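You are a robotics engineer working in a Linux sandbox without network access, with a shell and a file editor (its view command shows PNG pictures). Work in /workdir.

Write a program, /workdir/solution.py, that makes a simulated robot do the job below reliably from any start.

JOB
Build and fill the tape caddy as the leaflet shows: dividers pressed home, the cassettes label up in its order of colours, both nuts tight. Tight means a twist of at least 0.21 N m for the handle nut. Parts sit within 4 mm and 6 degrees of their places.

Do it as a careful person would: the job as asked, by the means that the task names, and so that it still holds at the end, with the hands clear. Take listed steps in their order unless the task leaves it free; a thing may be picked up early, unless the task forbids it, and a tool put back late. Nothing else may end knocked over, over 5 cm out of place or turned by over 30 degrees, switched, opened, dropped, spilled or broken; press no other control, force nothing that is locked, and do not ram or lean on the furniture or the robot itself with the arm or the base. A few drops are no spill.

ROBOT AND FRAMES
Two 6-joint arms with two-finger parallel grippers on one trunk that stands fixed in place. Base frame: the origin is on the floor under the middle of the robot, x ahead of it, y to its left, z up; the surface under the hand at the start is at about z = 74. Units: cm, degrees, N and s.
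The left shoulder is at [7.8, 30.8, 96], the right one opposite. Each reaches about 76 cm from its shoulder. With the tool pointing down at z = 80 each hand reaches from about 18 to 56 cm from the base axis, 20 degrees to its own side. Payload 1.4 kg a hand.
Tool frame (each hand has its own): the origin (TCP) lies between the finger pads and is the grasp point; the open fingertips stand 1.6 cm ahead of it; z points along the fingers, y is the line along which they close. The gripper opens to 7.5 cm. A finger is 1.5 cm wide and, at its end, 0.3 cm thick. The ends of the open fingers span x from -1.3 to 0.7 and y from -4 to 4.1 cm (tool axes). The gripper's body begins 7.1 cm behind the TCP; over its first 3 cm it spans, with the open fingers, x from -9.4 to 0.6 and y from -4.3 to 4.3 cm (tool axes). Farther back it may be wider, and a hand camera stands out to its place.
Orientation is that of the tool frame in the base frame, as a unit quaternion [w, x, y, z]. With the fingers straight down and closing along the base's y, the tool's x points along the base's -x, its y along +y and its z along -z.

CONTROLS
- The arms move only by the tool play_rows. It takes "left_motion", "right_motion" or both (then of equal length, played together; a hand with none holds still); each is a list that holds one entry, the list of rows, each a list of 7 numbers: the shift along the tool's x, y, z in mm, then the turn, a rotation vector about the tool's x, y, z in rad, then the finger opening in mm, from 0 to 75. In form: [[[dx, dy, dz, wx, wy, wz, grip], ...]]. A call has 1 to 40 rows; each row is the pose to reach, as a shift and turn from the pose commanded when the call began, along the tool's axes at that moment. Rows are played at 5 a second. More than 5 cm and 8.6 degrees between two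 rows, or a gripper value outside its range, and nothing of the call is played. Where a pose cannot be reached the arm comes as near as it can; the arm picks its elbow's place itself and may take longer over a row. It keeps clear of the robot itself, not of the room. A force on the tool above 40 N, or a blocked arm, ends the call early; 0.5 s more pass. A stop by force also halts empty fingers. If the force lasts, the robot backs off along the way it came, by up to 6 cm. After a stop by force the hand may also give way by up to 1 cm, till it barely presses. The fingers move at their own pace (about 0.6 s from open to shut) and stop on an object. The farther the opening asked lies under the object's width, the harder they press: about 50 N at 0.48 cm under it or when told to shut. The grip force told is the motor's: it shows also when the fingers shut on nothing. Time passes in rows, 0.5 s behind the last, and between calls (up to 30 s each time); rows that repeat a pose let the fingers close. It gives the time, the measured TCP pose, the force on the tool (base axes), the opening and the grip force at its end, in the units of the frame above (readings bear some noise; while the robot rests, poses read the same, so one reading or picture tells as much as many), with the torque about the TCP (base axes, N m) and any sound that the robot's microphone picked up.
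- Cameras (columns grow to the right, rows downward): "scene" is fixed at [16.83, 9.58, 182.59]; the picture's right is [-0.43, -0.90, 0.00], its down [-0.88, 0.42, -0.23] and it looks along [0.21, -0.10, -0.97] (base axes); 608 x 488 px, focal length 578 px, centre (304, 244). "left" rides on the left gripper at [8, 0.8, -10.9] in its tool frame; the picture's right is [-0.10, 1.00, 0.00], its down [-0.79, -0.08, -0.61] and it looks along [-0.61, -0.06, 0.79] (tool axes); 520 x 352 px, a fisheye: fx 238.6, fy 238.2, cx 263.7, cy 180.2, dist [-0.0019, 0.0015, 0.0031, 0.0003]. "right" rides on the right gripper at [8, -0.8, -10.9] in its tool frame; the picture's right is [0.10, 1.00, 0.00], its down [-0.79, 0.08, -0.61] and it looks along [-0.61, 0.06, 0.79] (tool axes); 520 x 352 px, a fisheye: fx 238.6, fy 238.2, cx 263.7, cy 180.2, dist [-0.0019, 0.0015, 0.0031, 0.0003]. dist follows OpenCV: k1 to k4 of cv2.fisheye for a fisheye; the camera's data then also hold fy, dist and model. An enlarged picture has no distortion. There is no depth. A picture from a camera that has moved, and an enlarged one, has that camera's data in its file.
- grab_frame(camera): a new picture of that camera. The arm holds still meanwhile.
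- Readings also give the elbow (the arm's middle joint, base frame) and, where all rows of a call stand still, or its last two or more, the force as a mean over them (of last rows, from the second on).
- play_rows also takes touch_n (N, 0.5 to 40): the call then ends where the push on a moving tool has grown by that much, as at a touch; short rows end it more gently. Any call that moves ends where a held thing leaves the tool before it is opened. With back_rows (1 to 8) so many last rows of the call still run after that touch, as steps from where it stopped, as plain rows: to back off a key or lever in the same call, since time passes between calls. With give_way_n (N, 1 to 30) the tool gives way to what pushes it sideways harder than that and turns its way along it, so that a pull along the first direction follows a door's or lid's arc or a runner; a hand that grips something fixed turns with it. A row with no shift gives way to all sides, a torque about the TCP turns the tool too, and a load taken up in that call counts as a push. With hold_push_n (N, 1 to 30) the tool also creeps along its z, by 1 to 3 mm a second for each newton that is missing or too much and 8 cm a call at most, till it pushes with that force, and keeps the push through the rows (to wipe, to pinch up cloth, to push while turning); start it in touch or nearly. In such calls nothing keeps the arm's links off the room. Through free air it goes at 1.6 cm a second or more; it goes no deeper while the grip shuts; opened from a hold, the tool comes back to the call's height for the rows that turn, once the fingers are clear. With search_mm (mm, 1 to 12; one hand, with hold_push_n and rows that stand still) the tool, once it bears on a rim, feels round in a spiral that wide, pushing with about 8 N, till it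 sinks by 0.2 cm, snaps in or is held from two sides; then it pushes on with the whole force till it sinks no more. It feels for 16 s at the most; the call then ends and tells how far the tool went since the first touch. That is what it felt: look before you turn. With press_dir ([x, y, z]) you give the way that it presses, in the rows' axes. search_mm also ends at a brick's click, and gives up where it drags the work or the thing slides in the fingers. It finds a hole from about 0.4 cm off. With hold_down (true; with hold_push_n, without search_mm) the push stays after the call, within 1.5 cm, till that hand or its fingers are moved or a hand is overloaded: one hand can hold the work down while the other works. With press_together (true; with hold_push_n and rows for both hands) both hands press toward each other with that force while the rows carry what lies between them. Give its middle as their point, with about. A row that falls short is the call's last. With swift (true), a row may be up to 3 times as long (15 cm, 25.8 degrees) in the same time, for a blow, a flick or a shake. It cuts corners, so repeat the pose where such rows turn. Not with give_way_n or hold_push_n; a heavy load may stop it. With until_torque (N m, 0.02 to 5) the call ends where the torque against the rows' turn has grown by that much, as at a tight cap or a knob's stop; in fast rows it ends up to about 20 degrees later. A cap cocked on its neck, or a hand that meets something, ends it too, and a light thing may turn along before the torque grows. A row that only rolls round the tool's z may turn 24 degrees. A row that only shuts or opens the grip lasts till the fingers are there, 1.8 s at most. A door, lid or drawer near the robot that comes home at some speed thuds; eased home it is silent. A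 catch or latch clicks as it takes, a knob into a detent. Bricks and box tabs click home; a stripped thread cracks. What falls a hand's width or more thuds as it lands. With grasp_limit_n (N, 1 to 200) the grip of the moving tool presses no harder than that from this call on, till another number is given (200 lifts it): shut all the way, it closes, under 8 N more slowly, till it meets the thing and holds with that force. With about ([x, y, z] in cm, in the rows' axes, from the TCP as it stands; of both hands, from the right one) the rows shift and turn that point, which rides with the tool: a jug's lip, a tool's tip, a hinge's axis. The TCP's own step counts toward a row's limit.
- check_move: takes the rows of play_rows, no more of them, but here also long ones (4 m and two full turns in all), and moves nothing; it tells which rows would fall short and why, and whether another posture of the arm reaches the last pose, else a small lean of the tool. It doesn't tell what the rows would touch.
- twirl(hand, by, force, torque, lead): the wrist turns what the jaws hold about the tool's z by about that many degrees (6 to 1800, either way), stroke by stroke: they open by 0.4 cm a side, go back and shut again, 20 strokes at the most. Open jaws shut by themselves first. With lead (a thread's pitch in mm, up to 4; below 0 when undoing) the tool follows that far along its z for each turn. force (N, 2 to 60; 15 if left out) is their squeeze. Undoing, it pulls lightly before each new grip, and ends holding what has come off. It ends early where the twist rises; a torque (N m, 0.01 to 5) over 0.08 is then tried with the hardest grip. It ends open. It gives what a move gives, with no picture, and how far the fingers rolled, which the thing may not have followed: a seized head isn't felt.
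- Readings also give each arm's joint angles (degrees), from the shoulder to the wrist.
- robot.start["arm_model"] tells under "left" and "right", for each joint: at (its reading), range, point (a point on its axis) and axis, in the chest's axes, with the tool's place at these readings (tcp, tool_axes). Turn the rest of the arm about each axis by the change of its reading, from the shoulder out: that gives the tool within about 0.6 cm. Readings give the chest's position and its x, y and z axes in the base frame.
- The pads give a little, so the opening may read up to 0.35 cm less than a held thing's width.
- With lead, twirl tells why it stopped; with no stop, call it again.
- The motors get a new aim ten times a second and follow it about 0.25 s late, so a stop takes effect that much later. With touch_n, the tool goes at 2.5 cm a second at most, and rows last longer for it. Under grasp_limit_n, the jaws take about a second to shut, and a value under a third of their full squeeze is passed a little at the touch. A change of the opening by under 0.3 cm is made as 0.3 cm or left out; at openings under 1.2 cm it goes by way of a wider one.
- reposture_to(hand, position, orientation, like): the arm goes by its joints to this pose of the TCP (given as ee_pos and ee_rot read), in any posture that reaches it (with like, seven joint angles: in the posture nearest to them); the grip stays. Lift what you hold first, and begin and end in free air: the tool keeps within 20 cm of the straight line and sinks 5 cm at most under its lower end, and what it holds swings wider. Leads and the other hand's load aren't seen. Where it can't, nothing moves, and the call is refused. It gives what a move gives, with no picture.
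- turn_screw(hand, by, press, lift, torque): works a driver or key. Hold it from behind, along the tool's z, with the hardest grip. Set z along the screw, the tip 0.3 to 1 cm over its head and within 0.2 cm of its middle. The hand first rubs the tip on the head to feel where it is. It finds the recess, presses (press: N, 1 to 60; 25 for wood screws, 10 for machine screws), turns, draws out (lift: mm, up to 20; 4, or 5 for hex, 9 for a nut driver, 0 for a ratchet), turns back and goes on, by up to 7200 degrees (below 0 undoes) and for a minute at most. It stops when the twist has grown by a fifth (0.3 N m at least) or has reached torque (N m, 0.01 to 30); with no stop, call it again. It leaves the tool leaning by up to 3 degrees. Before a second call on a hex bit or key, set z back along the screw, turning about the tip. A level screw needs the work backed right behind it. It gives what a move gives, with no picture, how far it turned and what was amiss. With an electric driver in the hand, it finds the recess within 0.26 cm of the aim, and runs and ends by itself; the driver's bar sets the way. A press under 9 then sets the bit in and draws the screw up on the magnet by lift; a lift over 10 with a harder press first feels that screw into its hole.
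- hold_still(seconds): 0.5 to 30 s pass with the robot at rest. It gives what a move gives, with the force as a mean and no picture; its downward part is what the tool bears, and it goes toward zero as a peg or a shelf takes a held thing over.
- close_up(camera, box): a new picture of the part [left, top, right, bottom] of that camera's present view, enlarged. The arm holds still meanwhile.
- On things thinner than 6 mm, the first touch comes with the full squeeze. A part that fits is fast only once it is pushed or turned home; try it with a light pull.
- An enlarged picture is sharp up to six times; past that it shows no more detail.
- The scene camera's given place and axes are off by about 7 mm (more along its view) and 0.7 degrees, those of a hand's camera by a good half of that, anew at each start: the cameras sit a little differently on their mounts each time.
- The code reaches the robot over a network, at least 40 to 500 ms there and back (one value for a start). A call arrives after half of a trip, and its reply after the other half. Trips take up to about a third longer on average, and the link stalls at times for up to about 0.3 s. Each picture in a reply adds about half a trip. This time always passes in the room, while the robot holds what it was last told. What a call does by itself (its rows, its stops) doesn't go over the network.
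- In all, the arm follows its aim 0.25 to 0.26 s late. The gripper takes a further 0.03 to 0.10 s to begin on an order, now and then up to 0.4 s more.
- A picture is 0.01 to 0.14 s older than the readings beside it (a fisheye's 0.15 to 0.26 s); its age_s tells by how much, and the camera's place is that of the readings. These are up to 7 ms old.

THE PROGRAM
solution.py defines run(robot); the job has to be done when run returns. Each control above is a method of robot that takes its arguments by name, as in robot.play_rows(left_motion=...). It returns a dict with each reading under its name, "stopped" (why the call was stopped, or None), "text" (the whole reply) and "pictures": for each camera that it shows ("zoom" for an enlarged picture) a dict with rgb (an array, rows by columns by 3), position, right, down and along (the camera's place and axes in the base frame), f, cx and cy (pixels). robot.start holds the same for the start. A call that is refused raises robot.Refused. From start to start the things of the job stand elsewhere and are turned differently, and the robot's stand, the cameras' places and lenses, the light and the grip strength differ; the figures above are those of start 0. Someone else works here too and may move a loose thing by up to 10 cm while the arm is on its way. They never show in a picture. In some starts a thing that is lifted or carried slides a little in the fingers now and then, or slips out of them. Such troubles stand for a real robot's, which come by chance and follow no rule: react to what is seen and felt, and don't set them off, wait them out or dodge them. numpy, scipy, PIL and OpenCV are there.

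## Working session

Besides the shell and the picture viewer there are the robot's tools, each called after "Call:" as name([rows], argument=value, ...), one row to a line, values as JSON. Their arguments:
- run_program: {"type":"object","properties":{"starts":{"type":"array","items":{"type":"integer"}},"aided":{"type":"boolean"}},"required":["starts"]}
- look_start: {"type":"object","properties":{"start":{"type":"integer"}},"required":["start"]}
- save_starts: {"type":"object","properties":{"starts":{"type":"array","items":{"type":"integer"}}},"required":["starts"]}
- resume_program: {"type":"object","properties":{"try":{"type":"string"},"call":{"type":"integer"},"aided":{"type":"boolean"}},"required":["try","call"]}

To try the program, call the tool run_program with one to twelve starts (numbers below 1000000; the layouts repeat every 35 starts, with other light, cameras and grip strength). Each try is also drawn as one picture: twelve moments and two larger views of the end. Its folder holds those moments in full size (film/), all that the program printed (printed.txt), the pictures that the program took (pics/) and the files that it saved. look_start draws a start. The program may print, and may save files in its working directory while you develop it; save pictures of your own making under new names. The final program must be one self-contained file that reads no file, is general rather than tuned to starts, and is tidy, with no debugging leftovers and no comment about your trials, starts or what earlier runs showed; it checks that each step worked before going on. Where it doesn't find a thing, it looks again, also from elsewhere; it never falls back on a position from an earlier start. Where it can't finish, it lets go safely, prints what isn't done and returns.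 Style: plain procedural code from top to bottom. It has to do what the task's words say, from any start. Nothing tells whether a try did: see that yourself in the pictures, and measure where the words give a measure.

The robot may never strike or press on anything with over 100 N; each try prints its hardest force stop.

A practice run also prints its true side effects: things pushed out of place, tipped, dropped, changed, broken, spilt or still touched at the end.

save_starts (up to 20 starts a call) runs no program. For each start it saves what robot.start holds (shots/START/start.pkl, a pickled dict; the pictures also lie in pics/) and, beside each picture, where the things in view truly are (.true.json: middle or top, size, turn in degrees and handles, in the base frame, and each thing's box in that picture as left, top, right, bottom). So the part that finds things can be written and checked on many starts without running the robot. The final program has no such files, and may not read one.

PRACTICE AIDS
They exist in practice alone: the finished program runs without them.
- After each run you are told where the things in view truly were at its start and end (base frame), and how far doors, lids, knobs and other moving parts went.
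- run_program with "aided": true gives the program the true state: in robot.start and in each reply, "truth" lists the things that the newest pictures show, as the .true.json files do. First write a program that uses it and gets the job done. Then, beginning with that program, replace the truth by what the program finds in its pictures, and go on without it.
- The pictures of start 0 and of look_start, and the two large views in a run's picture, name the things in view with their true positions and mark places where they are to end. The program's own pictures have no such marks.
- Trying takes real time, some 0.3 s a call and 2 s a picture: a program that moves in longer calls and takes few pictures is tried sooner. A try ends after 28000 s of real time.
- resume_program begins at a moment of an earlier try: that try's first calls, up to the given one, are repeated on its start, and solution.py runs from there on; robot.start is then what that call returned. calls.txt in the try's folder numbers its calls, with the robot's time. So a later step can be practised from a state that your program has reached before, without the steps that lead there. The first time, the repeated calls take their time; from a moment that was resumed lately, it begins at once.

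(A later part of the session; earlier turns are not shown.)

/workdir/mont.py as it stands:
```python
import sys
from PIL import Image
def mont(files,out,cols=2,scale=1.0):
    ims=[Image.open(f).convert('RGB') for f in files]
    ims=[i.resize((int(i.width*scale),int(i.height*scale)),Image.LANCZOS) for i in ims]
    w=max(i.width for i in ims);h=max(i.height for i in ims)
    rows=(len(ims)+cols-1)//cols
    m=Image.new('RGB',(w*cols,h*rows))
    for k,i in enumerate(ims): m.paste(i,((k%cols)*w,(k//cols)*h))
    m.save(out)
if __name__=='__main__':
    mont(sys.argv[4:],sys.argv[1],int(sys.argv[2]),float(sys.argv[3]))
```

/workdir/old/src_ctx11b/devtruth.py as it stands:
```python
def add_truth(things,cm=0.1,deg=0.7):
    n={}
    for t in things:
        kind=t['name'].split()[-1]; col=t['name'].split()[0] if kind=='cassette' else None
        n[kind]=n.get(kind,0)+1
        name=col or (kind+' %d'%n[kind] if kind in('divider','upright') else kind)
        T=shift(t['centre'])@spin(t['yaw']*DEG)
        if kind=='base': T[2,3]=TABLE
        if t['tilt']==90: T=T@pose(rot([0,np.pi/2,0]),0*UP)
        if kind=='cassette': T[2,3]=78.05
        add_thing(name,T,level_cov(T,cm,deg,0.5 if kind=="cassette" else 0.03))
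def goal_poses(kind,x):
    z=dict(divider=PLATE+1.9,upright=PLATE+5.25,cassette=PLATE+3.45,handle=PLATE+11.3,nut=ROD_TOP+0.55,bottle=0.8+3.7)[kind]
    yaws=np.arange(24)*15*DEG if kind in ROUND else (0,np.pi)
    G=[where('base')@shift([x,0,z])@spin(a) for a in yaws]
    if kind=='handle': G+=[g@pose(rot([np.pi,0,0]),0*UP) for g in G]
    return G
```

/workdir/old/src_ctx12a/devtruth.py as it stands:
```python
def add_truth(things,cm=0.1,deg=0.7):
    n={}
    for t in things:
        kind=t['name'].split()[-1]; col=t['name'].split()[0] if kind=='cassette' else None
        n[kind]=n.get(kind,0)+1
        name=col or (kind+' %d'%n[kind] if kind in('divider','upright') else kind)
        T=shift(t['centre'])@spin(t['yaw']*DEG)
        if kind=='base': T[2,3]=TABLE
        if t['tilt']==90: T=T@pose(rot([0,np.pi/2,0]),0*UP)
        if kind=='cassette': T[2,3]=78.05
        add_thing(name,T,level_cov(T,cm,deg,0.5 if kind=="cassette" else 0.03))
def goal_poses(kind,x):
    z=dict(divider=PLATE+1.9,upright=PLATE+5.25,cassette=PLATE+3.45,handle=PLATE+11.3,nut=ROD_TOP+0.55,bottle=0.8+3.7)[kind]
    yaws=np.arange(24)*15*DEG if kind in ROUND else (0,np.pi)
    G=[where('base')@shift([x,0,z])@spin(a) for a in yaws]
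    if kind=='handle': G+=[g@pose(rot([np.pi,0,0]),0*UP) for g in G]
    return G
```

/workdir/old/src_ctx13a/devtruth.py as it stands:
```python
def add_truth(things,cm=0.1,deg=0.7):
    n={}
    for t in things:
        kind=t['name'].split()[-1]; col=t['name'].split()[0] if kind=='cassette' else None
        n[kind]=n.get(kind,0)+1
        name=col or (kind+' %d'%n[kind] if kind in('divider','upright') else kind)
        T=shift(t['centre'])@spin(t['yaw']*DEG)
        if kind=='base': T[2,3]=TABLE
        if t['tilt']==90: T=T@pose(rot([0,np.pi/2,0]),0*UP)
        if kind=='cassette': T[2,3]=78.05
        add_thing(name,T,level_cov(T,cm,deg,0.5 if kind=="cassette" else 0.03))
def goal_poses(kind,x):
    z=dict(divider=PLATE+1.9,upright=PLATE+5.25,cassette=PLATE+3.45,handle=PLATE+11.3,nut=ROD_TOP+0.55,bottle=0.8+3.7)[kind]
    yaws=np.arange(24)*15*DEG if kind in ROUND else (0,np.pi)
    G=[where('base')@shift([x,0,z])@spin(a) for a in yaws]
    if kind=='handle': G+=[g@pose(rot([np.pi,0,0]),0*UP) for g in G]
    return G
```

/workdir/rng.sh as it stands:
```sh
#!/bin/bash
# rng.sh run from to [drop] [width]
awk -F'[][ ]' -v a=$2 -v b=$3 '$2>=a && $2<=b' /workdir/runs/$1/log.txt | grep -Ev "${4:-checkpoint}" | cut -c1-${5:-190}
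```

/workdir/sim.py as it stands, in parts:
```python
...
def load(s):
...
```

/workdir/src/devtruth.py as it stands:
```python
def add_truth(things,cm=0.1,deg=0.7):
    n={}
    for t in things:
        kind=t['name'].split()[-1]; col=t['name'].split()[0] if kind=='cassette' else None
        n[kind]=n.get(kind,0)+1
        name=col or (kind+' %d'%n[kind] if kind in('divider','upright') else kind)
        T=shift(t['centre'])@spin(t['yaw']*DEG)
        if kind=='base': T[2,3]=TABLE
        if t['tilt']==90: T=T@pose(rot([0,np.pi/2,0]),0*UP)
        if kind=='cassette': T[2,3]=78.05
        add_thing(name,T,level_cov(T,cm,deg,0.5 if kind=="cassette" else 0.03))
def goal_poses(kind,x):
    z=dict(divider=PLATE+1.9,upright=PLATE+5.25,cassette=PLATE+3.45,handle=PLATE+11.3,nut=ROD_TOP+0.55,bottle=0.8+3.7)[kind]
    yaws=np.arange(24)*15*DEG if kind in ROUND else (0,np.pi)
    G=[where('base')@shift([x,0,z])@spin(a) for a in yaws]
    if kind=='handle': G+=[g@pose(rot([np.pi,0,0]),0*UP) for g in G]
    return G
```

```bash
cd /workdir && R=runs/041_start114; python mont.py v/m.jpg 3 1.0 $R/o0255.jpg $R/o0262.jpg $R/o0264.jpg $R/o0267.jpg $R/o0270.jpg $R/o0275.jpg $R/o0278.jpg $R/o0279.jpg $R/o0425.jpg; ls $R/pics | awk -F_ '$1>255 && $1<280' | tr '\n' ' '; cat dev.py | head -80
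```

```text
259_zoom.json 259_zoom.png 263_zoom.json 263_zoom.png 265_zoom.json 265_zoom.png 267_zoom.json 267_zoom.png 277_zoom.json 277_zoom.png 278_zoom.json 278_zoom.png import sys,pickle,json,os,time
MODS='kin state cam shapes parts track look find move plan goal survey act fit screw drag job'.split()+os.environ.get('MORE','').split()
for _m in MODS:
    exec(compile(open(f'/workdir/src/{_m}.py').read(),f'/workdir/src/{_m}.py','exec'))
np.set_printoptions(precision=3,suppress=True,linewidth=200)
def shot(s): return pickle.load(open(f'/workdir/shots/{s}/start.pkl','rb'))
def bgr(pic,scale=1): return cv2.resize(np.ascontiguousarray(pic['rgb'][...,::-1]),None,fx=scale,fy=scale,interpolation=cv2.INTER_CUBIC if scale>=1 else cv2.INTER_AREA)
def dots(im,uv,scale=1,col=(0,0,255),r=14):
    for u in uv: cv2.circle(im,(int(((u[0]+.5)*scale-.5)*16),int(((u[1]+.5)*scale-.5)*16)),r,col,-1,cv2.LINE_AA,4)
    return im
def draw(pic,names=None,scale=1,im=None,col=(0,0,255),step=7.0):
    if im is None: im=bgr(pic,scale)
    for n in names or THING:
        T=relative(pic['camera']+' camera',n)[0]
        m=edge_samples(pic,T,THING[n]['shape'],surroundings(pic,[n]),step)
        dots(im,project(pic,apply(T,m['X'])),scale,col)
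    return im
def sheet(ims,out,cols=4):
    h=max(i.shape[0] for i in ims); w=max(i.shape[1] for i in ims)
    ims=[np.pad(i,((0,h-i.shape[0]),(0,w-i.shape[1]),(0,0))) for i in ims]
    while len(ims)%cols: ims.append(ims[0]*0)
    cv2.imwrite(out,np.vstack([np.hstack(ims[i:i+cols]) for i in range(0,len(ims),cols)]))
def truth_of(s):
    out=[]
    for c in ('scene','right','left'):
        for t in json.load(open(f'/workdir/shots/{s}/pics/000_{c}.true.json'))['things']:
            if not any(t['centre']==o['centre'] for o in out): out.append(t)
    return out
exec(open('/workdir/src/devtruth.py').read())
def load_state(path='/workdir/v/state0.pkl'):
    for d,s in zip((VALUE,BLOCK,PARENT,THING,FILTER,ARM),pickle.load(open(path,'rb'))): d.clear(); d.update(s)
def sync(l):
    for h in HANDS: note_joints(h,inverse(h,read_pose(l['r'],h))[0]); ARM[h]['gap']=l['r'][h+'_finger_gap']
    return adopt(l['pic'],l['cam'])
def all_points(pic,T,shape,step=12.0):
    P=[]
    for Ts,s in spread_out(shape,T):
        if s['edges']:
            for p,t in outline(s,inv(Ts)[:3,3],step*np.linalg.norm(Ts[:3,3])/pic['f']): P.append(apply(Ts,p))
    return np.vstack(P)
def fit_geometry(views,g,names,rounds=(10,8,6,5,4,3,3),sd=0.3):
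    from scipy.spatial import cKDTree
    for reach in rounds:
        H=np.eye(len(names))/sd**2; b=np.zeros(len(names)); store=[]; allm=[]
        for v in views:
            pic,T=v['pic'],v['T']; make=lambda g:part_shape(v['kind'],v['colour'],g)
            m=edge_samples(pic,T,make(g),v['others'],12.0)
            if len(m['X'])<6: store.append(None); continue
            found,trust,J=edge_offsets(pic,T,m,reach)
            P=apply(T,m['X']); K=[]
            for n in names:
                Q=all_points(pic,T,make({**g,n:g[n]+1e-3})); d,i=cKDTree(Q).query(P)
                k=np.sum((project(pic,Q[i])-project(pic,P))*m['across'],1)/1e-3; k[d>0.02]=0; K.append(k)
            K=np.array(K).T
            w=trust/(1+(found/(0.4*reach))**2)**2/3
            pr=np.linalg.inv(v['cov'])
            A=J.T@(J*w[:,None])+pr; Bm=J.T@(K*w[:,None]); a=J.T@(w*found)-pr@offset(v['T0'],T)
            H+=K.T@(K*w[:,None])-Bm.T@np.linalg.solve(A,Bm); b+=K.T@(w*found)-Bm.T@np.linalg.solve(A,a)
            store.append((A,Bm,a)); allm.append(found[trust>0.3])
        d=np.linalg.solve(H,b)
        for n,x in zip(names,d): g[n]+=x
        for v,s in zip(views,store):
            if s is not None: v['T']=moved(v['T'],np.linalg.solve(s[0],s[2]-s[1]@d))
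    print('mad %.2f'%np.median(np.abs(np.concatenate(allm))),' '.join('%s=%.3f(%.3f)'%(n,g[n],s) for n,s in zip(names,np.sqrt(np.diag(np.linalg.inv(H))))))
    return g
def view_of(pic,n):
    T,H,cov=relative(pic['camera']+' camera',n)
    return dict(pic=pic,T=T,T0=T,cov=cov+variances(0.01,0.03),others=surroundings(pic,[n]),kind=THING[n]['kind'],colour=THING[n]['colour'],name=n)
def survey(s,run='012'):
    d=pickle.load(open(f'/workdir/runs/{run}_start{s}/survey.pkl','rb')); THING.clear(); start_filter(d['start']); return d['pics']
def enter(l):
    for h in HANDS: note_joints(h,l['joints'][h])
    return l['pic']

def log(*w): print(*[('%.3g'%x if isinstance(x,float) else x) for x in w])
def fake_zoom(pics):
    def snap(camera,points=None,border=8):
        if points is None: return pics[0]
        P=apply(inv(where(camera+' camera')),points)
        inside=[p for p in pics[1:] if in_view(p,project(p,P),1).all()]
```

View /workdir/v/m.jpg

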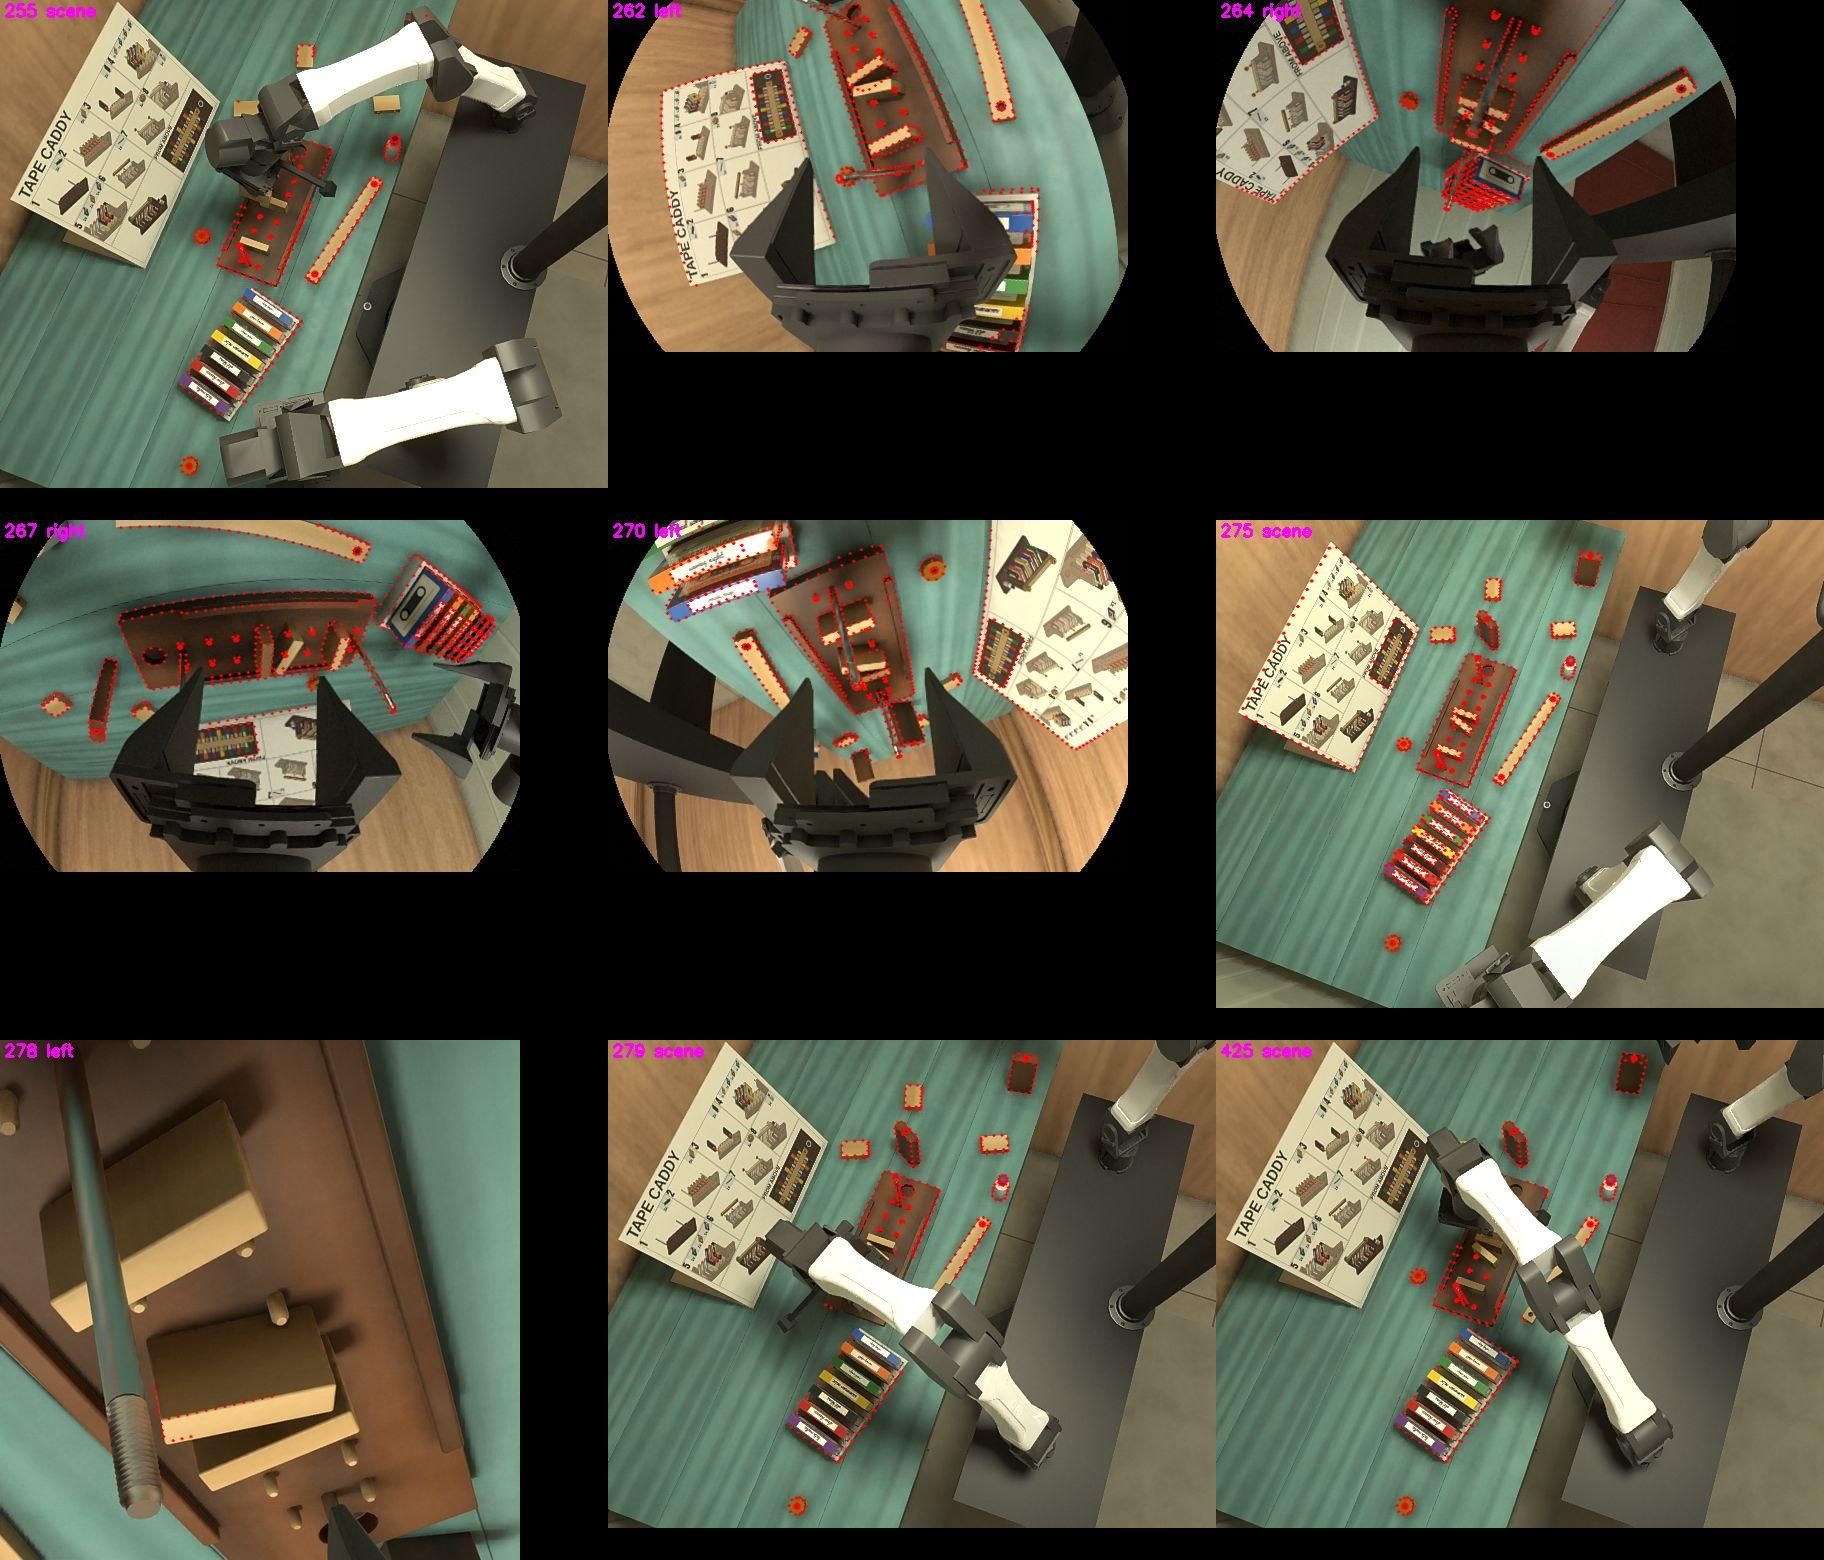

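```bash
cd /workdir && sed -n 80,140p dev.py; cat src/devrun.py; python - <<'E'
import pickle
r=pickle.load(open('runs/041_start114/rec.pkl','rb'))
print(type(r),len(r)); print(r[0] if isinstance(r,list) else list(r)[:5])
E
```

```text
        inside=[p for p in pics[1:] if in_view(p,project(p,P),1).all()]
        return dict(inside[0] if inside else pics[0])
    return snap
STATE=lambda:(VALUE,BLOCK,PARENT,THING,FILTER,ARM,ROOM,LAST_SEEN)
def restore(path):
    for d,s in zip(STATE(),pickle.load(open(path,'rb'))): d.clear(); d.update(s)
def load_pic(path):
    j=json.load(open(path[:-4]+'.json')); j['rgb']=cv2.imread(path)[...,::-1].copy(); return j


import sys,pickle,time,os,traceback
np.set_printoptions(precision=2,suppress=True,linewidth=200)
DEV=dict(n=0,calls=0,t0=time.time(),clock=0,file=None,rec=[])
def log(*w):
    print('[%d %.0fs %.0f]'%(DEV['calls'],DEV['clock'],time.process_time()),*[('%.3g'%x if isinstance(x,float) else x) for x in w],file=DEV['file'],flush=True)
def bgr(pic,scale=1): return cv2.resize(np.ascontiguousarray(pic['rgb'][...,::-1]),None,fx=scale,fy=scale,interpolation=cv2.INTER_CUBIC if scale>=1 else cv2.INTER_AREA)
def dots(im,uv,scale=1,col=(0,0,255),r=14):
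    for u in uv: cv2.circle(im,(int(((u[0]+.5)*scale-.5)*16),int(((u[1]+.5)*scale-.5)*16)),r,col,-1,cv2.LINE_AA,4)
    return im
def draw(pic,names=None,scale=1,im=None,col=(0,0,255),step=9.0):
    if im is None: im=bgr(pic,scale)
    for n in names or THING:
        T=relative(pic['camera']+' camera',n)[0]
        m=edge_samples(pic,T,THING[n]['shape'],surroundings(pic,[n]),step)
        dots(im,project(pic,apply(T,m['X'])),scale,col)
    return im
def keep(pic,names,tag=''):
    im=draw(pic,names) if names else bgr(pic); cv2.putText(im,'%d %s %s'%(DEV['calls'],pic['camera'],tag),(4,16),0,0.55,(255,0,255),2)
    cv2.imwrite('o%04d.jpg'%DEV['calls'],im,[1,80])
STATE=lambda:(VALUE,BLOCK,PARENT,THING,FILTER,ARM,ROOM,LAST_SEEN)
def dump(pic,names):
    if DEV.get('dump') and len(names)>1: pickle.dump((STATE(),pic,names),open('look%04d.pkl'%DEV['calls'],'wb'))
def checkpoint(tag=''):
    pickle.dump(DEV['rec'],open('rec.pkl','wb'))
    pickle.dump(STATE(),open('state%04d.pkl'%DEV['calls'],'wb')); log('checkpoint',tag)
def restore(path):
    for d,s in zip(STATE(),pickle.load(open(path,'rb'))): d.clear(); d.update(s)
    DEV['calls']=int(path[-8:-4])
class Spy:
    def __init__(s,robot): s.r=robot; s.start=robot.start; s.Refused=robot.Refused
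    def __getattr__(s,name):
        f=getattr(s.r,name)
        def call(**kw):
            r=f(**kw); DEV['calls']+=1; DEV['clock']=r.get('clock',DEV['clock'])
            if 'truth' in r: DEV['truth']=r['truth']
            odd={k:v for k,v in r.items() if not k.startswith(('left_','right_','chest','head pan')) and 'joints allow' not in k and 'cx and cy' not in k and not k.startswith('stopped in') and k not in('clock','pictures','text','truth','taken','stops so far') and v is not None}
            if name=='play_rows':
                h='left' if 'left_motion' in kw else 'right'; row=np.array(kw[h+'_motion'][0][-1]); C=moved(ARM[h]['command'],np.r_[row[:3]/10,row[3:6]])
                DEV['rec'].append((DEV['calls'],h,sys._getframe(2).f_code.co_name,sys._getframe(3).f_code.co_name,C,read_pose(r,h),r.get(h+'_mean force',r[h+'_force']),r[h+'_wrist_torque'],r[h+'_finger_gap']))
            if odd: log(name,'ODD',odd)
            return r
        return call
def dev_begin(robot):
    DEV['file']=open('log.txt','w'); LINK['robot']=Spy(robot)
<class 'list'> 510
(1, 'left', 'go', '<genexpr>', array([[-6.78856365e-01, -7.29407000e-01,  8.43769153e-02,
         2.59998460e+01],
       [-7.23854408e-01,  6.84079980e-01,  8.98297085e-02,
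         5.13295992e+01],
       [-1.23242977e-01, -9.51327017e-05, -9.92376521e-01,
         9.99395707e+01],
       [ 0.00000000e+00,  0.00000000e+00,  0.00000000e+00,
         1.00000000e+00]]), array([[-6.76925540e-01, -7.31690232e-01,  8.00076051e-02,
         2.61500000e+01],
       [-7.25966397e-01,  6.81626690e-01,  9.14212522e-02,
         5.15000000e+01],
       [-1.21427356e-01,  3.80254771e-03, -9.92593037e-01,
         9.98600000e+01],
       [ 0.00000000e+00,  0.00000000e+00,  0.00000000e+00,
         1.00000000e+00]]), [-0.6, 0.2, -0.4], [0.01, 0.01, 0.01], 7.5)
```

```bash
cd /workdir && cat src/goal.py src/act.py
```

```text
# ---------------------------------------------------------------- where the parts belong

SEATS_AT = dict(divider=[MIDDLE + PITCH * (k - 2.5) for k in range(6)], upright=RODS, handle=[MIDDLE], nut=RODS,
                cassette=[MIDDLE + PITCH * (k - 3) for k in range(7)], bottle=[RECESS])
SEAT = dict(divider=PLATE + 1.9, upright=PLATE + 5.25, cassette=PLATE + 3.45, handle=PLATE + 11.3,
            nut=ROD_TOP + 0.17, bottle=4.42)
ENTRY = dict(divider=1.1, upright=13.4, cassette=3.8, handle=2.9, nut=0.6, bottle=1.2)
HOVER = dict(divider=4.5, upright=15.0, cassette=8.0, handle=4.5, nut=2.6, bottle=4.0)


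def fitting_path(kind, seat):
    """The moves, from its seat, that a part makes on its way in."""
    path = [up(h) for h in np.unique([0, ENTRY[kind] / 2, ENTRY[kind] + 0.4, HOVER[kind]])]
    return path + [about(seat[:3, 3], -a * DEG) for a in (35, 70) if kind == "nut"]


def plan_fitting(name, x, **options):
    """Plan how to bring a part to its seat at x along the base."""
    kind = THING[name]["kind"]
    seat = where("base") @ shift([x, 0, SEAT[kind]])
    goals = [seat @ spin(a * DEG) for a in range(0, 360, 15 if kind in ROUND else 180)]
    goals += [T @ FLIP for T in goals if kind == "handle"]

    def liking(T, G):
        """Hold a part by its thin sides, and one that must be pressed home where the push goes through it."""
        across = np.abs(G[:, 1 if kind == "handle" else 0, 1]) < 0.9
        return 2.0 * across * (kind not in ROUND) + 1.5 * (1 + (T @ G)[:, 2, 2]) * (1 if kind == "divider" else 0.3)

    return plan_transfer(name, goals, fitting_path(kind, seat), liking, **options)


# ---------------------------------------------------------------- picking up and putting down

SQUEEZE = dict(divider=200, upright=200, handle=200, cassette=20, nut=30, bottle=12, base=30)
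STIFFNESS = np.array([4.0, 3.6, 3.6, 0.23, 0.25, 0.2]) / DEG


def feel(hand):
    """What the arm reads now, to be compared with later readings."""
    return np.clip(ARM[hand]["force"][2], -3, 3) / 2, min(lag(hand), 0.4)


def touching(hand, free=(0.0, 0.0), more=0.0):
    """Whether the arm bears on something, by a force beyond what the joints' friction shows in free air."""
    pushed = ARM[hand]["force"][2] > free[0] + max(3.5, 3 * np.median(ARM[hand]["unrest"])) + more
    return lag(hand) > free[1] + (0.05 if pushed else 0.9) or ARM[hand]["leaning"]


def levers(hand, q, point):
    """The joints' torques, in N m, for each newton along x, y and z at a point given in the tool frame."""
    T, points, axes = forward(hand, q)
    return np.cross(axes, (apply(T, point) - points) / 100)


def bent(hand):
    """How far the load bends the arm upward, which its motors don't read."""
    lever = levers(hand, ARM[hand]["joints"], 0 * UP)[:, 2]
    return 100 * lever @ (VALUE[hand + " sag"] * lever) * max(ARM[hand]["force"][2] - 1.5, 0)


def push(hand, rest, point, force):
    """Command the soft joints beyond a posture so that a point of the tool pushes straight down with a force."""
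    low, high = ARM[hand]["range"].T + np.array([[0.02], [-0.02]])
    T = forward(hand, np.clip(rest - force * levers(hand, rest, point)[:, 2] / STIFFNESS, low, high))[0]
    return play(hand, line(ARM[hand]["command"], T, 0.4, 2 * DEG) + [T])


def relax(hand):
    """Take the command back to where the arm is, till it hardly presses."""
    for _ in range(4):
        T = forward(hand, ARM[hand]["joints"])[0]
        if np.linalg.norm(ARM[hand]["force"]) < 4 and np.abs(offset(T, ARM[hand]["command"])[3:]).max() < DEG:
            break
        play(hand, line(ARM[hand]["command"], T, 0.5) + [T])


def settle(hand, goal, points, tolerance):
    """Correct the tool's pose till points that ride with it are this near to their places."""
    for _ in range(7):
        miss = np.linalg.norm((apply(where(hand), points) - apply(goal, points)) * [1, 1, 0.3], axis=1).max()
        if miss < tolerance or np.linalg.norm(ARM[hand]["force"]) > 14 or np.linalg.norm(trail(hand)) > 1.4:
            break
        nudge(hand, goal, gain=1.0 if miss > 0.3 else 0.75)
        tolerance *= 1.12
    log("settled", _, miss, ARM[hand]["force"])


def sink(hand, depth, step=0.5, aim=None):
    """Move the command straight down, whatever the tool meets, and sideways halfway to over the pose aimed at."""
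    T, command = where(hand), ARM[hand]["command"]
    over = T if aim is None else moved(T, 0.5 * offset(T, up(T[2, 3] - aim[2, 3]) @ aim))
    goal = command @ inv(reading_for(hand, T)) @ reading_for(hand, up(-depth) @ over)
    return play(hand, line(command, goal, step) + [goal])


def workable(hand, T, path, name, opening):
    """Whether the arm can follow a path without the gripper or the arm touching other things."""
    there = np.array(path) @ T
    q, room = solve(hand, there)
    balls = [place_balls(there, hand_balls(hand, round(opening, 1))), arm_balls(hand, q)[..., :5, :]]
    return room.min() > 0.3 and clearance(np.concatenate(balls, -2), obstacles([name])).min() > 0.03


def hover_height(hand, T, least):
    """The lowest height over a tool pose at which the hand is in free air, or the freest within reach."""
    heights = least + np.arange(0, 7, 0.75)
    room = solve(hand, up(heights) @ T)[1]
    gap = clearance(place_balls(up(heights) @ T, carried_balls(hand)), obstacles(), 1.5)
    return heights[np.argmax(np.where(np.minimum.accumulate(room) > 0.5, gap, -9))]


def forget(name):
    """A thing isn't where it was thought to be: from now on its place is unknown."""
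    log("LOST", name)
    LAST_SEEN[name] = THING[name].get("fell from", where(name))[:3, 3] * [1, 1, 0] + TABLE * UP
    if PARENT[name] in HANDS:
        ARM[PARENT[name]].update(held=None, grip=75.0)
    PARENT[name] = None
    ROOM["moved"].add(name)
    del THING[name]


def in_place(name):
    """Ask the scene camera whether the base or the rack still stands where it did, and note it if not."""
    if look("scene", [name], border=40)[name] is False or not THING[name].get("in sight"):
        log("SHIFTED", name)
        ROOM["moved"].add(name)
    return name not in ROOM["moved"]


def check_things(camera, names, **options):
    """Look, and forget the parts that are gone. Tells whether all things are still where they were."""
    gone = [name for name, verdict in look(camera, names, ends=True, **options).items()
            if verdict is False and PARENT[name] in (None, "rack")]
    shifted = [name for name in FIXTURES if any(name in (n, PARENT[n]) for n in gone) and not in_place(name)]
    lost = [name for name in gone if name not in FIXTURES and PARENT[name] not in shifted
            and (name in names or PARENT[name] is None)]
    for name in lost:
        forget(name)
    return not (lost or shifted)


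def check_table():
    """Whether all that is loose on the table still is where it was."""
    loose = [name for name in THING if PARENT[name] is None and name != "leaflet"]
    for name in loose:
        loosen(name, slack(name, 0.02, 0.1))
    return check_things("scene", loose)


def approach(hand, goal, also):
    """Go to a posture, but stop short of it to see whether anything was moved meanwhile."""
    return reach(hand, goal, also, 12) and check_table() and reach(hand, goal, also)


def check_hold(name):
    """Look how a part lies in the fingers now. Tells whether it is still there."""
    if not holding(name):
        forget(name)
        return False
    loosen(name, slack(name, 0.04, 0.5))
    look(PARENT[name], [name], ends=True)
    return True


def over_base(name):
    return box_gap(where(name)[:3, 3] * [1, 1, 0] + (TABLE + 1) * UP, where("base"), np.array([16.6, 6.6, 2])) < 0


def close_in(name, hand, G, opening):
    """Bring the tool down to the pose G in a thing's frame, checking on the way that the thing is still there.
    Tells whether it got there."""
    a = ARM[hand]
    a["grip"] = 10 * opening
    tips = np.array([(0, s * a["grip"] / 20, 1.5) for s in (-1, 1)])
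    for short in (12, 0):
        T = where(name) @ G
        height = hover_height(hand, T, 2.0)
        if not reach(hand, solve_exactly(hand, up(height) @ T), [solve_exactly(hand, T)], short):
            return False
        loosen(name, slack(name, 0.03, 0.3))
        if short and not check_table() or not check_things(hand, [name], neighbours=True, border=120 if short else 30):
            return False
        if np.abs(offset(T, where(name) @ G) / [1, 1, 1, 0.2, 0.2, 0.2]).max() > 1.2:
            return False
        if not workable(hand, where(name) @ G, PICK_PATH, name, a["grip"] / 10):
            log("not workable")
            return False
    settle(hand, up(height) @ where(name) @ G, tips, 0.2)
    for level in np.linspace(height, 0, int(height / 1.3) + 2)[1:]:
        nudge(hand, up(level) @ where(name) @ G)
        if touching(hand, more=3):
            log("BLOCKED on pick", level, lag(hand), a["force"])
            rise(hand, height)
            return False
    look(hand, [name])
    settle(hand, where(name) @ G, tips, 0.13)
    return True


def grip(name, hand, G, width, opening):
    """Shut the fingers on a thing. Tells whether they hold it."""
    if not close_in(name, hand, G, opening):
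        return False
    set_grip(hand, 0, grasp_limit_n=SQUEEZE[kind_of(name)])
    log("gripped", name, ARM[hand]["gap"], width)
    if width - 0.4 < ARM[hand]["gap"] < width + 0.25:
        return True
    set_grip(hand, opening)
    loosen(name, slack(name, 0.4, 6))
    rise(hand, hover_height(hand, where(hand), 2.0))
    return False


def pick(name, hand, start, G, width):
    """Grip a part and lift it. Tells whether that worked."""
    kind = THING[name]["kind"]
    turn_block(name, pose((inv(where(name)) @ start)[:3, :3], 0 * UP) if kind in ROUND else np.eye(4))
    if not grip(name, hand, G, width, opening_for(kind, width)):
        return False
    take_hold(name, hand, width)
    rise(hand, HOVER[kind] + 0.5 if kind == "cassette" or over_base(name) else 3.5)
    return check_hold(name)


def take_hold(name, hand, width):
    """Tell the filter that the fingers have shut on a part, which lies flat and centred between them."""
    attach(name, hand)
    ARM[hand]["held"], THING[name]["width"] = name, width
    T = VALUE[name]
    A = adjoint(inv(T))
    loosen(name, A @ variances([0.03, 0.3, 0.03], [3, 0.6, 3]) @ A.T)
    axis = T[:3, np.argmax(np.abs(T[1, :3]))]
    T = pose(rot(np.cross(axis * np.sign(axis[1]), [0, 1, 0])), 0 * UP) @ T
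    observe(hand, name, shift([0, -T[1, 3], 0]) @ T, A @ variances([5, 0.04, 5], [0.4, 30, 0.4]) @ A.T)
    THING[name]["gripped"] = VALUE[name]


def let_go(name, parent, rest, noise):
    """Open the fingers; the part then rests at about this pose in its new parent's frame. Lifts the hand clear."""
    hand = PARENT[name]
    relax(hand)
    attach(name, parent)
    loosen(name, variances(0.1, 1.5))
    observe(parent, name, rest, noise)
    ARM[hand]["held"] = None
    set_grip(hand, opening_for(THING[name]["kind"], THING[name]["width"]))
    rise(hand, hover_height(hand, where(hand), 3.0) + 0.5)


def put(name, goal):
    """Set a held part down on the table. Tells whether that worked."""
    hand = PARENT[name]
    T = goal @ inv(VALUE[name])
    height = hover_height(hand, T, 2.5)
    there = approach(hand, solve_exactly(hand, up(height) @ T), [solve_exactly(hand, T)])
    if not check_hold(name) or not there:
        return False
    T, opening = goal @ inv(VALUE[name]), opening_for(kind_of(name), THING[name]["width"])
    lift = next((h for h in (0, 0.3, 0.6, 0.9) if workable(hand, up(h) @ T, PICK_PATH, name, opening)), None)
    if lift is None:
        log("not workable")
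        return False
    nudge(hand, up(lift + 0.55) @ T, 1.0)
    settle(hand, up(lift + 0.55) @ T, apply(VALUE[name], part_balls(kind_of(name))[::5, :3]), 0.25)
    free = feel(hand)
    for _ in range(7 + int(lift / 0.22)):
        sink(hand, 0.22, 0.15)
        log("put", where(name)[2, 3] - goal[2, 3], lag(hand), ARM[hand]["force"])
        if touching(hand, free) or where(name)[2, 3] < goal[2, 3] - 0.12:
            break
    let_go(name, None, goal, level_cov(goal, 5, 30))
    return check_things(hand, [name], border=30)
```

```bash
cd /workdir && cat src/look.py; ./rng.sh 041_start114 423 441 "track scene" 170
```

```text
# ---------------------------------------------------------------- looking

def log(*words):
    pass


def keep(*words):
    pass


def dump(*words):
    pass


def checkpoint(*words):
    pass


def adopt(pic, camera):
    """Tie a new picture to the filter; a hand camera's place tells that arm's joint readings."""
    if camera in HANDS:
        note_joints(camera, inverse(camera, camera_pose(pic) @ inv(ARM[camera]["mount"]))[0])
    return dict(pic, camera=camera)


def surroundings(pic, without=()):
    """All known solids near a picture's field of view, in the camera's frame."""
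    view = inv(where(pic["camera"] + " camera"))
    pic["up"] = view[:3, 2]
    solids = [pair for hand in HANDS for pair in arm_solids(hand, hand != pic["camera"])]
    for name, thing in THING.items():
        if name not in without:
            solids += spread_out(thing["shape"], where(name))
    h, w = pic["rgb"].shape[:2]
    corners = rays(pic, np.array([[0, 0], [w, 0], [0, h], [w, h]], float))
    axis = unit(corners.mean(0))
    opening = np.arccos((corners @ axis).min())
    near = []
    for T, s in solids:
        T = view @ T
        dist = np.linalg.norm(T[:3, 3])
        if dist < s["reach"] or np.arccos(T[:3, 3] @ axis / dist) < opening + np.arcsin(s["reach"] / dist) + 0.1:
            near.append((T, s))
    return near


def picture_noise(name, T):
    """What one picture cannot tell about a thing's pose: mostly its distance, and more so for a small thing."""
    size = 2 * THING[name]["shape"][0]["reach"]
    sight = inv(T)[:3, 3]
    cov = variances(0.008, 0.03 + 1.2 / size)
    cov[:3, :3] += np.outer(sight, sight) * (0.015 / size) ** 2
    return cov


def riders(name):
    return [n for n in THING if PARENT[n] == name]


def fit_thing(pic, name, extra=None):
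    """Match a thing in a picture near where the filter expects it, without yet believing the result.
    With extra uncertainty, what rides on the thing is matched along with it."""
    T0, H, cov = relative(pic["camera"] + " camera", name)
    cov, family = cov + picture_noise(name, T0), [] if extra is None else riders(name)
    before, others = cov if extra is None else cov + extra, surroundings(pic, [name] + family)
    shape = THING[name]["shape"] + [dict(s, T=T) for n in family for T, s in spread_out(THING[n]["shape"], VALUE[n])]
    T, after, share, count = match(pic, T0, before, lambda T, step: edge_samples(pic, T, shape, others, step))
    change = offset(T0, T)
    return dict(H=H, before=before, after=after, change=change, share=share, count=count, extra=extra,
                surprise=change @ np.linalg.solve(cov, change))


def believe(fit):
    update_filter(fit["H"], fit["before"], fit["change"], fit["after"])


def corners_of(name):
    thing = THING[name]
    signs = np.array(np.meshgrid([-1, 1], [-1, 1], [-1, 1])).reshape(3, -1).T
    return apply(where(name), np.vstack([apply(T, signs * half) for T, half in thing["blocks"]]))


def snapshot(camera, points=None, border=8):
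    """A new picture: the camera's whole view, or an enlarged one of the part that holds the points."""
    robot = LINK["robot"]
    if points is not None:
        lens = ARM[camera]["lens"] if camera in HANDS else ROOM["lens"]
        h, w = lens["rgb"].shape[:2]
        P = apply(inv(where(camera + " camera")), points)
        uv = project(lens, P[P[:, 2] > 1])
        if len(uv):
            low, high = np.clip(uv.min(0) - border, 0, [w, h]), np.clip(uv.max(0) + border, 0, [w, h])
            middle, half = (low + high) / 2, np.maximum((high - low) / 2, w / 13)
            frame_box = np.clip(np.r_[middle - half, middle + half], 0, [w, h, w, h]).astype(int)
            if (high - low).min() > 4 and half.max() < (150 if camera in HANDS else 280):
                return adopt(robot.close_up(camera=camera, box=frame_box.tolist())["pictures"]["zoom"], camera)
    return adopt(robot.grab_frame(camera=camera)["pictures"][camera], camera)


FINGER_OUTER = [(0.6, y, z) for y, z in ((4.18, 0.6), (4.29, 0), (4.43, -0.8),
                                         (4.69, -1.6), (5.11, -2.6), (5.94, -4.6))]
FINGER_INNER = [(x, 3.75, z) for x, z in ((-4.33, -3.8), (-3.72, -3), (-3.07, -2), (-2.44, -1), (-1.85, 0))]
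FINGER_TIP = [(0.6, 3.86, 1.54), (0.6, 3.88, 1.54)]


def calibrate_mount(hand, pics):
    """Find where the camera sits from the open fingers' outline in the mean of several pictures."""
    pic = {key: pics[0][key] for key in ("f", "fy", "cx", "cy", "dist")}
    pic["rgb"] = np.mean([p["rgb"] for p in pics], 0)
    X, tangent, edge = [], [], []
    for s in (-1, 1):
        for chain in (FINGER_OUTER, FINGER_INNER, FINGER_TIP):
            for a, b in zip(np.array(chain) * [1, s, 1], np.array(chain[1:]) * [1, s, 1]):
                X += [a + (b - a) * k for k in (0.17, 0.5, 0.83)]
                tangent += [s * unit(b - a)] * 3
                edge += [len(edge)] * 3

    def sample(T, _):
        P = apply(T, X)
        along = unit(project(pic, apply(T, np.array(X) + 0.01 * np.array(tangent))) - project(pic, P))
        return dict(X=np.array(X), across=along[:, ::-1] * [1, -1], change=np.full((len(X), 3), 3 ** -0.5),
                    known=np.ones(len(X), bool), edge=np.array(edge), dist=np.linalg.norm(P, axis=1))

    T0, H, cov = relative(hand + " camera", hand)
    cov = cov + variances(0.04, 0.6)
    T, after, share, _ = match(pic, T0, cov, sample)
    log("mount", hand, share, T[:3, 3], T0[:3, 3])
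    if share > 0.6:
        update_filter(H, cov, offset(T0, T), after)
    return share > 0.6


def share_seen(hand, C, points, hidden=()):
    """The share of the points that the hand's camera would see from the pose C."""
    mount, held = VALUE[hand + " camera"], ARM[hand]["held"]
    own = spread_out(hand_shape(round(ARM[hand]["grip"] / 10 if held is None else ARM[hand]["gap"], 1)), inv(mount))
    own += spread_out(THING[held]["shape"][:1], inv(mount) @ VALUE[held]) if held else []
    solids = arm_solids(other(hand)) + [pair for name, thing in THING.items() if name not in (*hidden, held)
                                        for pair in spread_out(thing["shape"][:1], where(name))]
    P = apply(inv(C), points)
    seen = in_view(ARM[hand]["lens"], project(ARM[hand]["lens"], P), 12) & (cast(0 * UP, unit(P), own)[1] < 0)
    return np.mean(seen & (cast(C[:3, 3], unit(points - C[:3, 3]), solids)[0] > np.linalg.norm(P, axis=1) - 0.4))


def find_view(hand, points, distances, liking=None, hidden=(), slopes=(28, 85)):
    """A posture from which the hand's camera sees the points well, or None. liking(sight) adds a cost."""
    rng, n = RANDOM, 5000
    target = (points.min(0) + points.max(0)) / 2
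    az, slope = rng.uniform(0, 2 * np.pi, n), rng.uniform(*slopes, n) * DEG
    sight = -np.column_stack([np.cos(slope) * np.cos(az), np.cos(slope) * np.sin(az), np.sin(slope)])
    right = unit(np.cross(sight, rng.standard_normal((n, 3))))
    aim = Rotation.from_rotvec(np.column_stack([rng.uniform(-24, -8, n), rng.uniform(-10, 10, n), np.zeros(n)]) * DEG)
    C = pose(np.stack([right, np.cross(sight, right), sight], -1) @ aim.as_matrix(),
             target - sight * rng.uniform(*distances, (n, 1)))
    q, room = solve(hand, C @ inv(VALUE[hand + " camera"]))
    cost = travel(ARM[hand]["joints"], q) / 60 + (liking(sight) if liking else 0) + 0.1 * np.maximum(12 - room, 0)
    order = np.flatnonzero(room > 4)
    order = order[np.argsort(cost[order])][:400]
    order = order[posture_gap(hand, q[order], obstacles()) > 2.5] if len(order) else order
    best = (np.inf, None)
    for k in order[:50]:
        if cost[k] > best[0]:
            break
        seen = share_seen(hand, C[k], points, hidden)
        if cost[k] + 6 * (1 - seen) < best[0] and seen > 0.3:
            best = (cost[k] + 6 * (1 - seen), q[k])
    return best[1]


def take_view(hand, points, distances, **options):
    """Bring a hand's camera to where it sees the points; the other arm makes way if need be. Tells whether it did."""
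    for retry in (False, True):
        if not retry or park(other(hand)):
            q = find_view(hand, points, distances, **options)
            if q is not None and reach(hand, q):
                return True
    return False


# Where on an end face its mark lies, and two places beside the mark.
MARKED = dict(divider=(DOWEL, 1.0, 2.55), upright=(DOWEL, 1.0, 2.55), cassette=(2.7, 3.9, 4.7))


def read_ends(pic, name):
    """Find which face of a divider or an upright has the dowel holes, and make that its bottom, or which face of
    a cassette has the label, and make that its top. A clearer view overrules an earlier one."""
    kind = THING[name]["kind"]
    if kind not in MARKED or PARENT[name] == "base":
        return
    T, solids, labelled = relative(pic["camera"] + " camera", name)[0], surroundings(pic, [name]), kind == "cassette"
    for side in (-1, 1):
        P = apply(T, [[(dx, s * y + dy, side * SIZE[kind][2] / 2) for dx in (-0.1, 0, 0.1) for dy in (-0.1, 0, 0.1)]
                      for y in MARKED[kind] for s in (-1, 1)])
        dist, uv = np.linalg.norm(P, axis=-1), project(pic, P)
        facing = -side * unit(P[0, 4]) @ T[:3, 2]
        seen = in_view(pic, uv[:, 4], 4) & (cast(0 * UP, unit(P[:, 4]), solids)[0] > dist[:, 4] - 0.3)
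        if facing < 0.5 or facing * pic["f"] / dist.mean() < 10:
            continue
        rgb = pick_pixels(smooth(pic, 0.8), uv).mean(1)
        light = 1 / (rgb.min(1) + 10) if labelled else rgb.sum(1)
        ratios = [2 * light[k] / (light[k + 2] + light[k + 4]) for k in (0, 1) if seen[k::2].all()]
        marked = bool(ratios) and max(ratios) < 0.75
        plain = bool(ratios) and min(ratios) > 0.92
        if plain and labelled:
            plain = likeness(pick_pixels(tones(pic), uv[seen]), name).mean() > 0.3
        clarity = facing * len(ratios) * (1.5 if marked else plain)
        log("holes", name, side, facing, np.array(ratios), marked, plain, THING[name].get("oriented"))
        if clarity > THING[name].get("oriented", 0.7):
            if marked == ((side > 0) != labelled):
                log("FLIP", name)
                turn_block(name, FLIP)
            THING[name]["oriented"] = min(clarity, 1.4)
            return


def read_nut(pic, name):
    """Turn a nut's pose over if the picture shows its collar on the other side."""
    plain = fit_thing(pic, name)
    if PARENT[name] != "base" and plain["share"] < 0.75 and plain["count"] > 35:
        shares = []
        for _ in range(2):
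            shares.append(fit_thing(pic, name, slack(name, 0.4, 4))["share"])
            turn_block(name, FLIP)
        log("nut sides", name, np.array(shares))
        if shares[1] > max(shares[0] + 0.15, 0.65):
            log("FLIP", name)
            turn_block(name, FLIP)


def slack(name, cm, degrees):
    """The covariance, in its own axes, with which a thing may have slid in the fingers or on the table."""
    if PARENT[name] not in HANDS:
        return level_cov(where(name), cm, degrees)
    A = adjoint(inv(VALUE[name]))
    return A @ variances([cm, 0.02 * cm, cm], [0.1 * degrees, degrees, 0.1 * degrees]) @ A.T


def vanished(pic, name):
    """Whether the bare table shows where a thing should be."""
    P = apply(relative(pic["camera"] + " camera", name)[0], skin(THING[name]["kind"])[0])
    P = P + 0.25 * (P.mean(0) - P)
    uv, depth = project(pic, P), cast(0 * UP, unit(P), surroundings(pic, [name]))[0]
    seen = (P[:, 2] > 2) & in_view(pic, uv, 4) & (depth > np.linalg.norm(P, axis=1))
    return seen.mean() > 0.4 and np.mean(likeness(pick_pixels(tones(pic), uv[seen]), "table") > 0.5) > 0.4


def leap(A, B):
    """How far apart two poses of a held part lie, whichever way up; from 1 on it is more than a slight slide."""
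    return min(np.abs(offset(T, B) / np.repeat([0.7, 0.08], 3)).max() for T in (A, A @ FLIP))


def credible(pic, name, fit):
    """Whether a match from a wider search is to be believed. That a held part has left both its last pose and the
    one in which it was gripped takes a clear view from a hand."""
    fair, clear = fit["share"] > 0.6 and fit["count"] > 15, (fit["share"] - 0.76) * fit["count"] > 6.5
    if PARENT[name] not in HANDS:
        return fair
    slight = any(leap(T, moved(VALUE[name], fit["change"])) < 1 for T in (VALUE[name], THING[name]["gripped"]))
    return pic["camera"] in HANDS and (clear or fair and slight)


def track(pic, name):
    """Update a thing from a picture, searching wider if it isn't quite where it was expected.
    Gives True if it was found, False if it is not there and None if the picture can't tell."""
    fit = near = fit_thing(pic, name)
    good = 0.68 if name in FIXTURES else 0.78
    if fit["count"] < 12:
        return False if vanished(pic, name) else None
    for cm, degrees in ((0.4, 4), (1.3, 12)):
        strained = fit["surprise"] > 30 and fit["extra"] is None
        if (fit["share"] < good or strained) and PARENT[name] != "base":
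            wider = fit_thing(pic, name, slack(name, cm, degrees))
            gain = (wider["share"] - 0.3) * wider["count"] - (fit["share"] - 0.3) * fit["count"]
            if credible(pic, name, wider) and gain > (-1 if strained else 5 + 0.1 * fit["count"]):
                fit = wider
    log("track", pic["camera"], name, "share", fit["share"], fit["count"], "surprise", fit["surprise"],
        fit["change"] * [1, 1, 1, 57, 57, 57], "" if fit["extra"] is None else "WIDE")
    jumped = fit["extra"] is not None and fit["surprise"] > 150
    plain = fit["count"] > 27 and (pic["camera"] in HANDS or THING[name].get("in sight"))
    if name in FIXTURES and (jumped or plain and fit["share"] < 0.55):
        return False
    if fit["share"] < 0.5:
        return False if plain and fit["share"] < 0.4 or vanished(pic, name) else None
    if pic["camera"] == "scene":
        THING[name]["in sight"] = True
    if name in FIXTURES and fit["surprise"] < 20 and near["surprise"] < 30 and near["share"] > 0.5:
        fit = near
    if fit["extra"] is not None:
        loosen(name, fit["extra"])
    believe(fit)
    return True


def look(camera, names, points=None, border=10, neighbours=False, ends=False):
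    """Take a picture of the things and update them, and if asked all others in it. Gives track's verdicts."""
    pic = snapshot(camera, np.vstack([corners_of(name) for name in names]) if points is None else points, border)
    dump(pic, names)
    for name in names:
        if ends and THING[name]["kind"] == "nut":
            read_nut(pic, name)
    verdicts = {name: track(pic, name) for name in names}
    view = inv(where(camera + " camera"))
    for name in [n for n in THING if neighbours and n not in names and n != "leaflet"]:
        P = apply(view, where(name)[:3, 3])
        if P[2] > 3 and np.linalg.norm(P) < 42 and in_view(pic, project(pic, P), 5):
            verdicts[name] = track(pic, name)
    for name in verdicts:
        if ends and verdicts[name]:
            read_ends(pic, name)
    keep(pic, list(verdicts))
    return verdicts
[423 744s 65] track left divider 2 share 0.937 95 surprise 1.62 [-0.01  0.03 -0.03  0.81 -0.01 -0.36] 
[423 744s 65] holes divider 2 1 0.785 [1.06 0.8 ] False False 1.4
[427 751s 65] track left divider 2 share 0.947 95 surprise 0.337 [ 0.01  0.01 -0.01 -0.03 -0.08  0.08] 
[427 751s 65] holes divider 2 1 0.785 [1.01 0.48] False False 1.4
[428 751s 65] track left base share 0.81 347 surprise 1.69 [-0.03  0.1   0.02  0.08 -0.08  0.21] 
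[429 751s 66] track left base share 0.624 194 surprise 5.07 [-0.02  0.    0.02  0.02 -0.02 -0.14] WIDE
[429 751s 66] track left divider 6 share 0.741 81 surprise 3.12 [-0.01 -0.   -0.    0.41 -0.02 -0.35] 
[429 751s 66] track left divider 2 share 0.96 75 surprise 0.168 [ 0.    0.01 -0.01 -0.02 -0.01  0.05] 
[429 751s 66] sighted left doubt 0.021 [-0.11 -0.05  4.3  -0.26  0.31 -0.04]
[429 751s 66] settled 0 0.142 [ 0.4 -0.8  0.2]
[432 757s 66] track left divider 2 share 0.979 95 surprise 0.189 [ 0.    0.    0.    0.04 -0.04  0.06] 
[432 757s 66] holes divider 2 1 0.785 [1.01 0.5 ] False False 1.4
[432 757s 66] SETBACK fit
[432 757s 66] COST 0.778
[432 757s 66] PLAN divider 2 0 [('left', 1.4, [46.5, 3.5, 77.9])]
[435 760s 66] track left divider 2 share 0.968 95 surprise 0.198 [ 0.   -0.   -0.    0.01 -0.03  0.08] 
[435 760s 66] holes divider 2 1 0.786 [1.01 0.5 ] False False 1.4
[436 760s 66] track left base share 0.787 356 surprise 1.81 [ 0.01  0.   -0.06 -0.02  0.03  0.02] 
[437 760s 67] track left base share 0.635 192 surprise 2.62 [-0.01 -0.01  0.02  0.05  0.01 -0.09] WIDE
[437 760s 67] track left divider 6 share 0.741 81 surprise 1.44 [-0.   -0.01  0.    0.22  0.05 -0.21] 
[437 760s 67] track left divider 2 share 0.973 75 surprise 0.159 [ 0.   -0.    0.   -0.02 -0.    0.07] 
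[437 760s 67] sighted left doubt 0.021 [ 0.02  0.14  4.59  0.48 -0.1   0.03]
[437 760s 67] settled 0 0.156 [-2.1  2.2 -0.5]
[440 766s 67] track left divider 2 share 0.979 95 surprise 0.0872 [ 0.    0.   -0.    0.03 -0.04  0.03] 
[440 766s 67] holes divider 2 1 0.786 [1.01 0.49] False False 1.4
[440 766s 67] SETBACK fit
[440 766s 67] COST inf
[440 766s 67] ASIDE PLAN divider 2 []
[440 766s 68] COST 0.542
[440 766s 68] ASIDE PLAN divider 2 [('left', 1.4, [34.5, -10.5, 75.9])]
```

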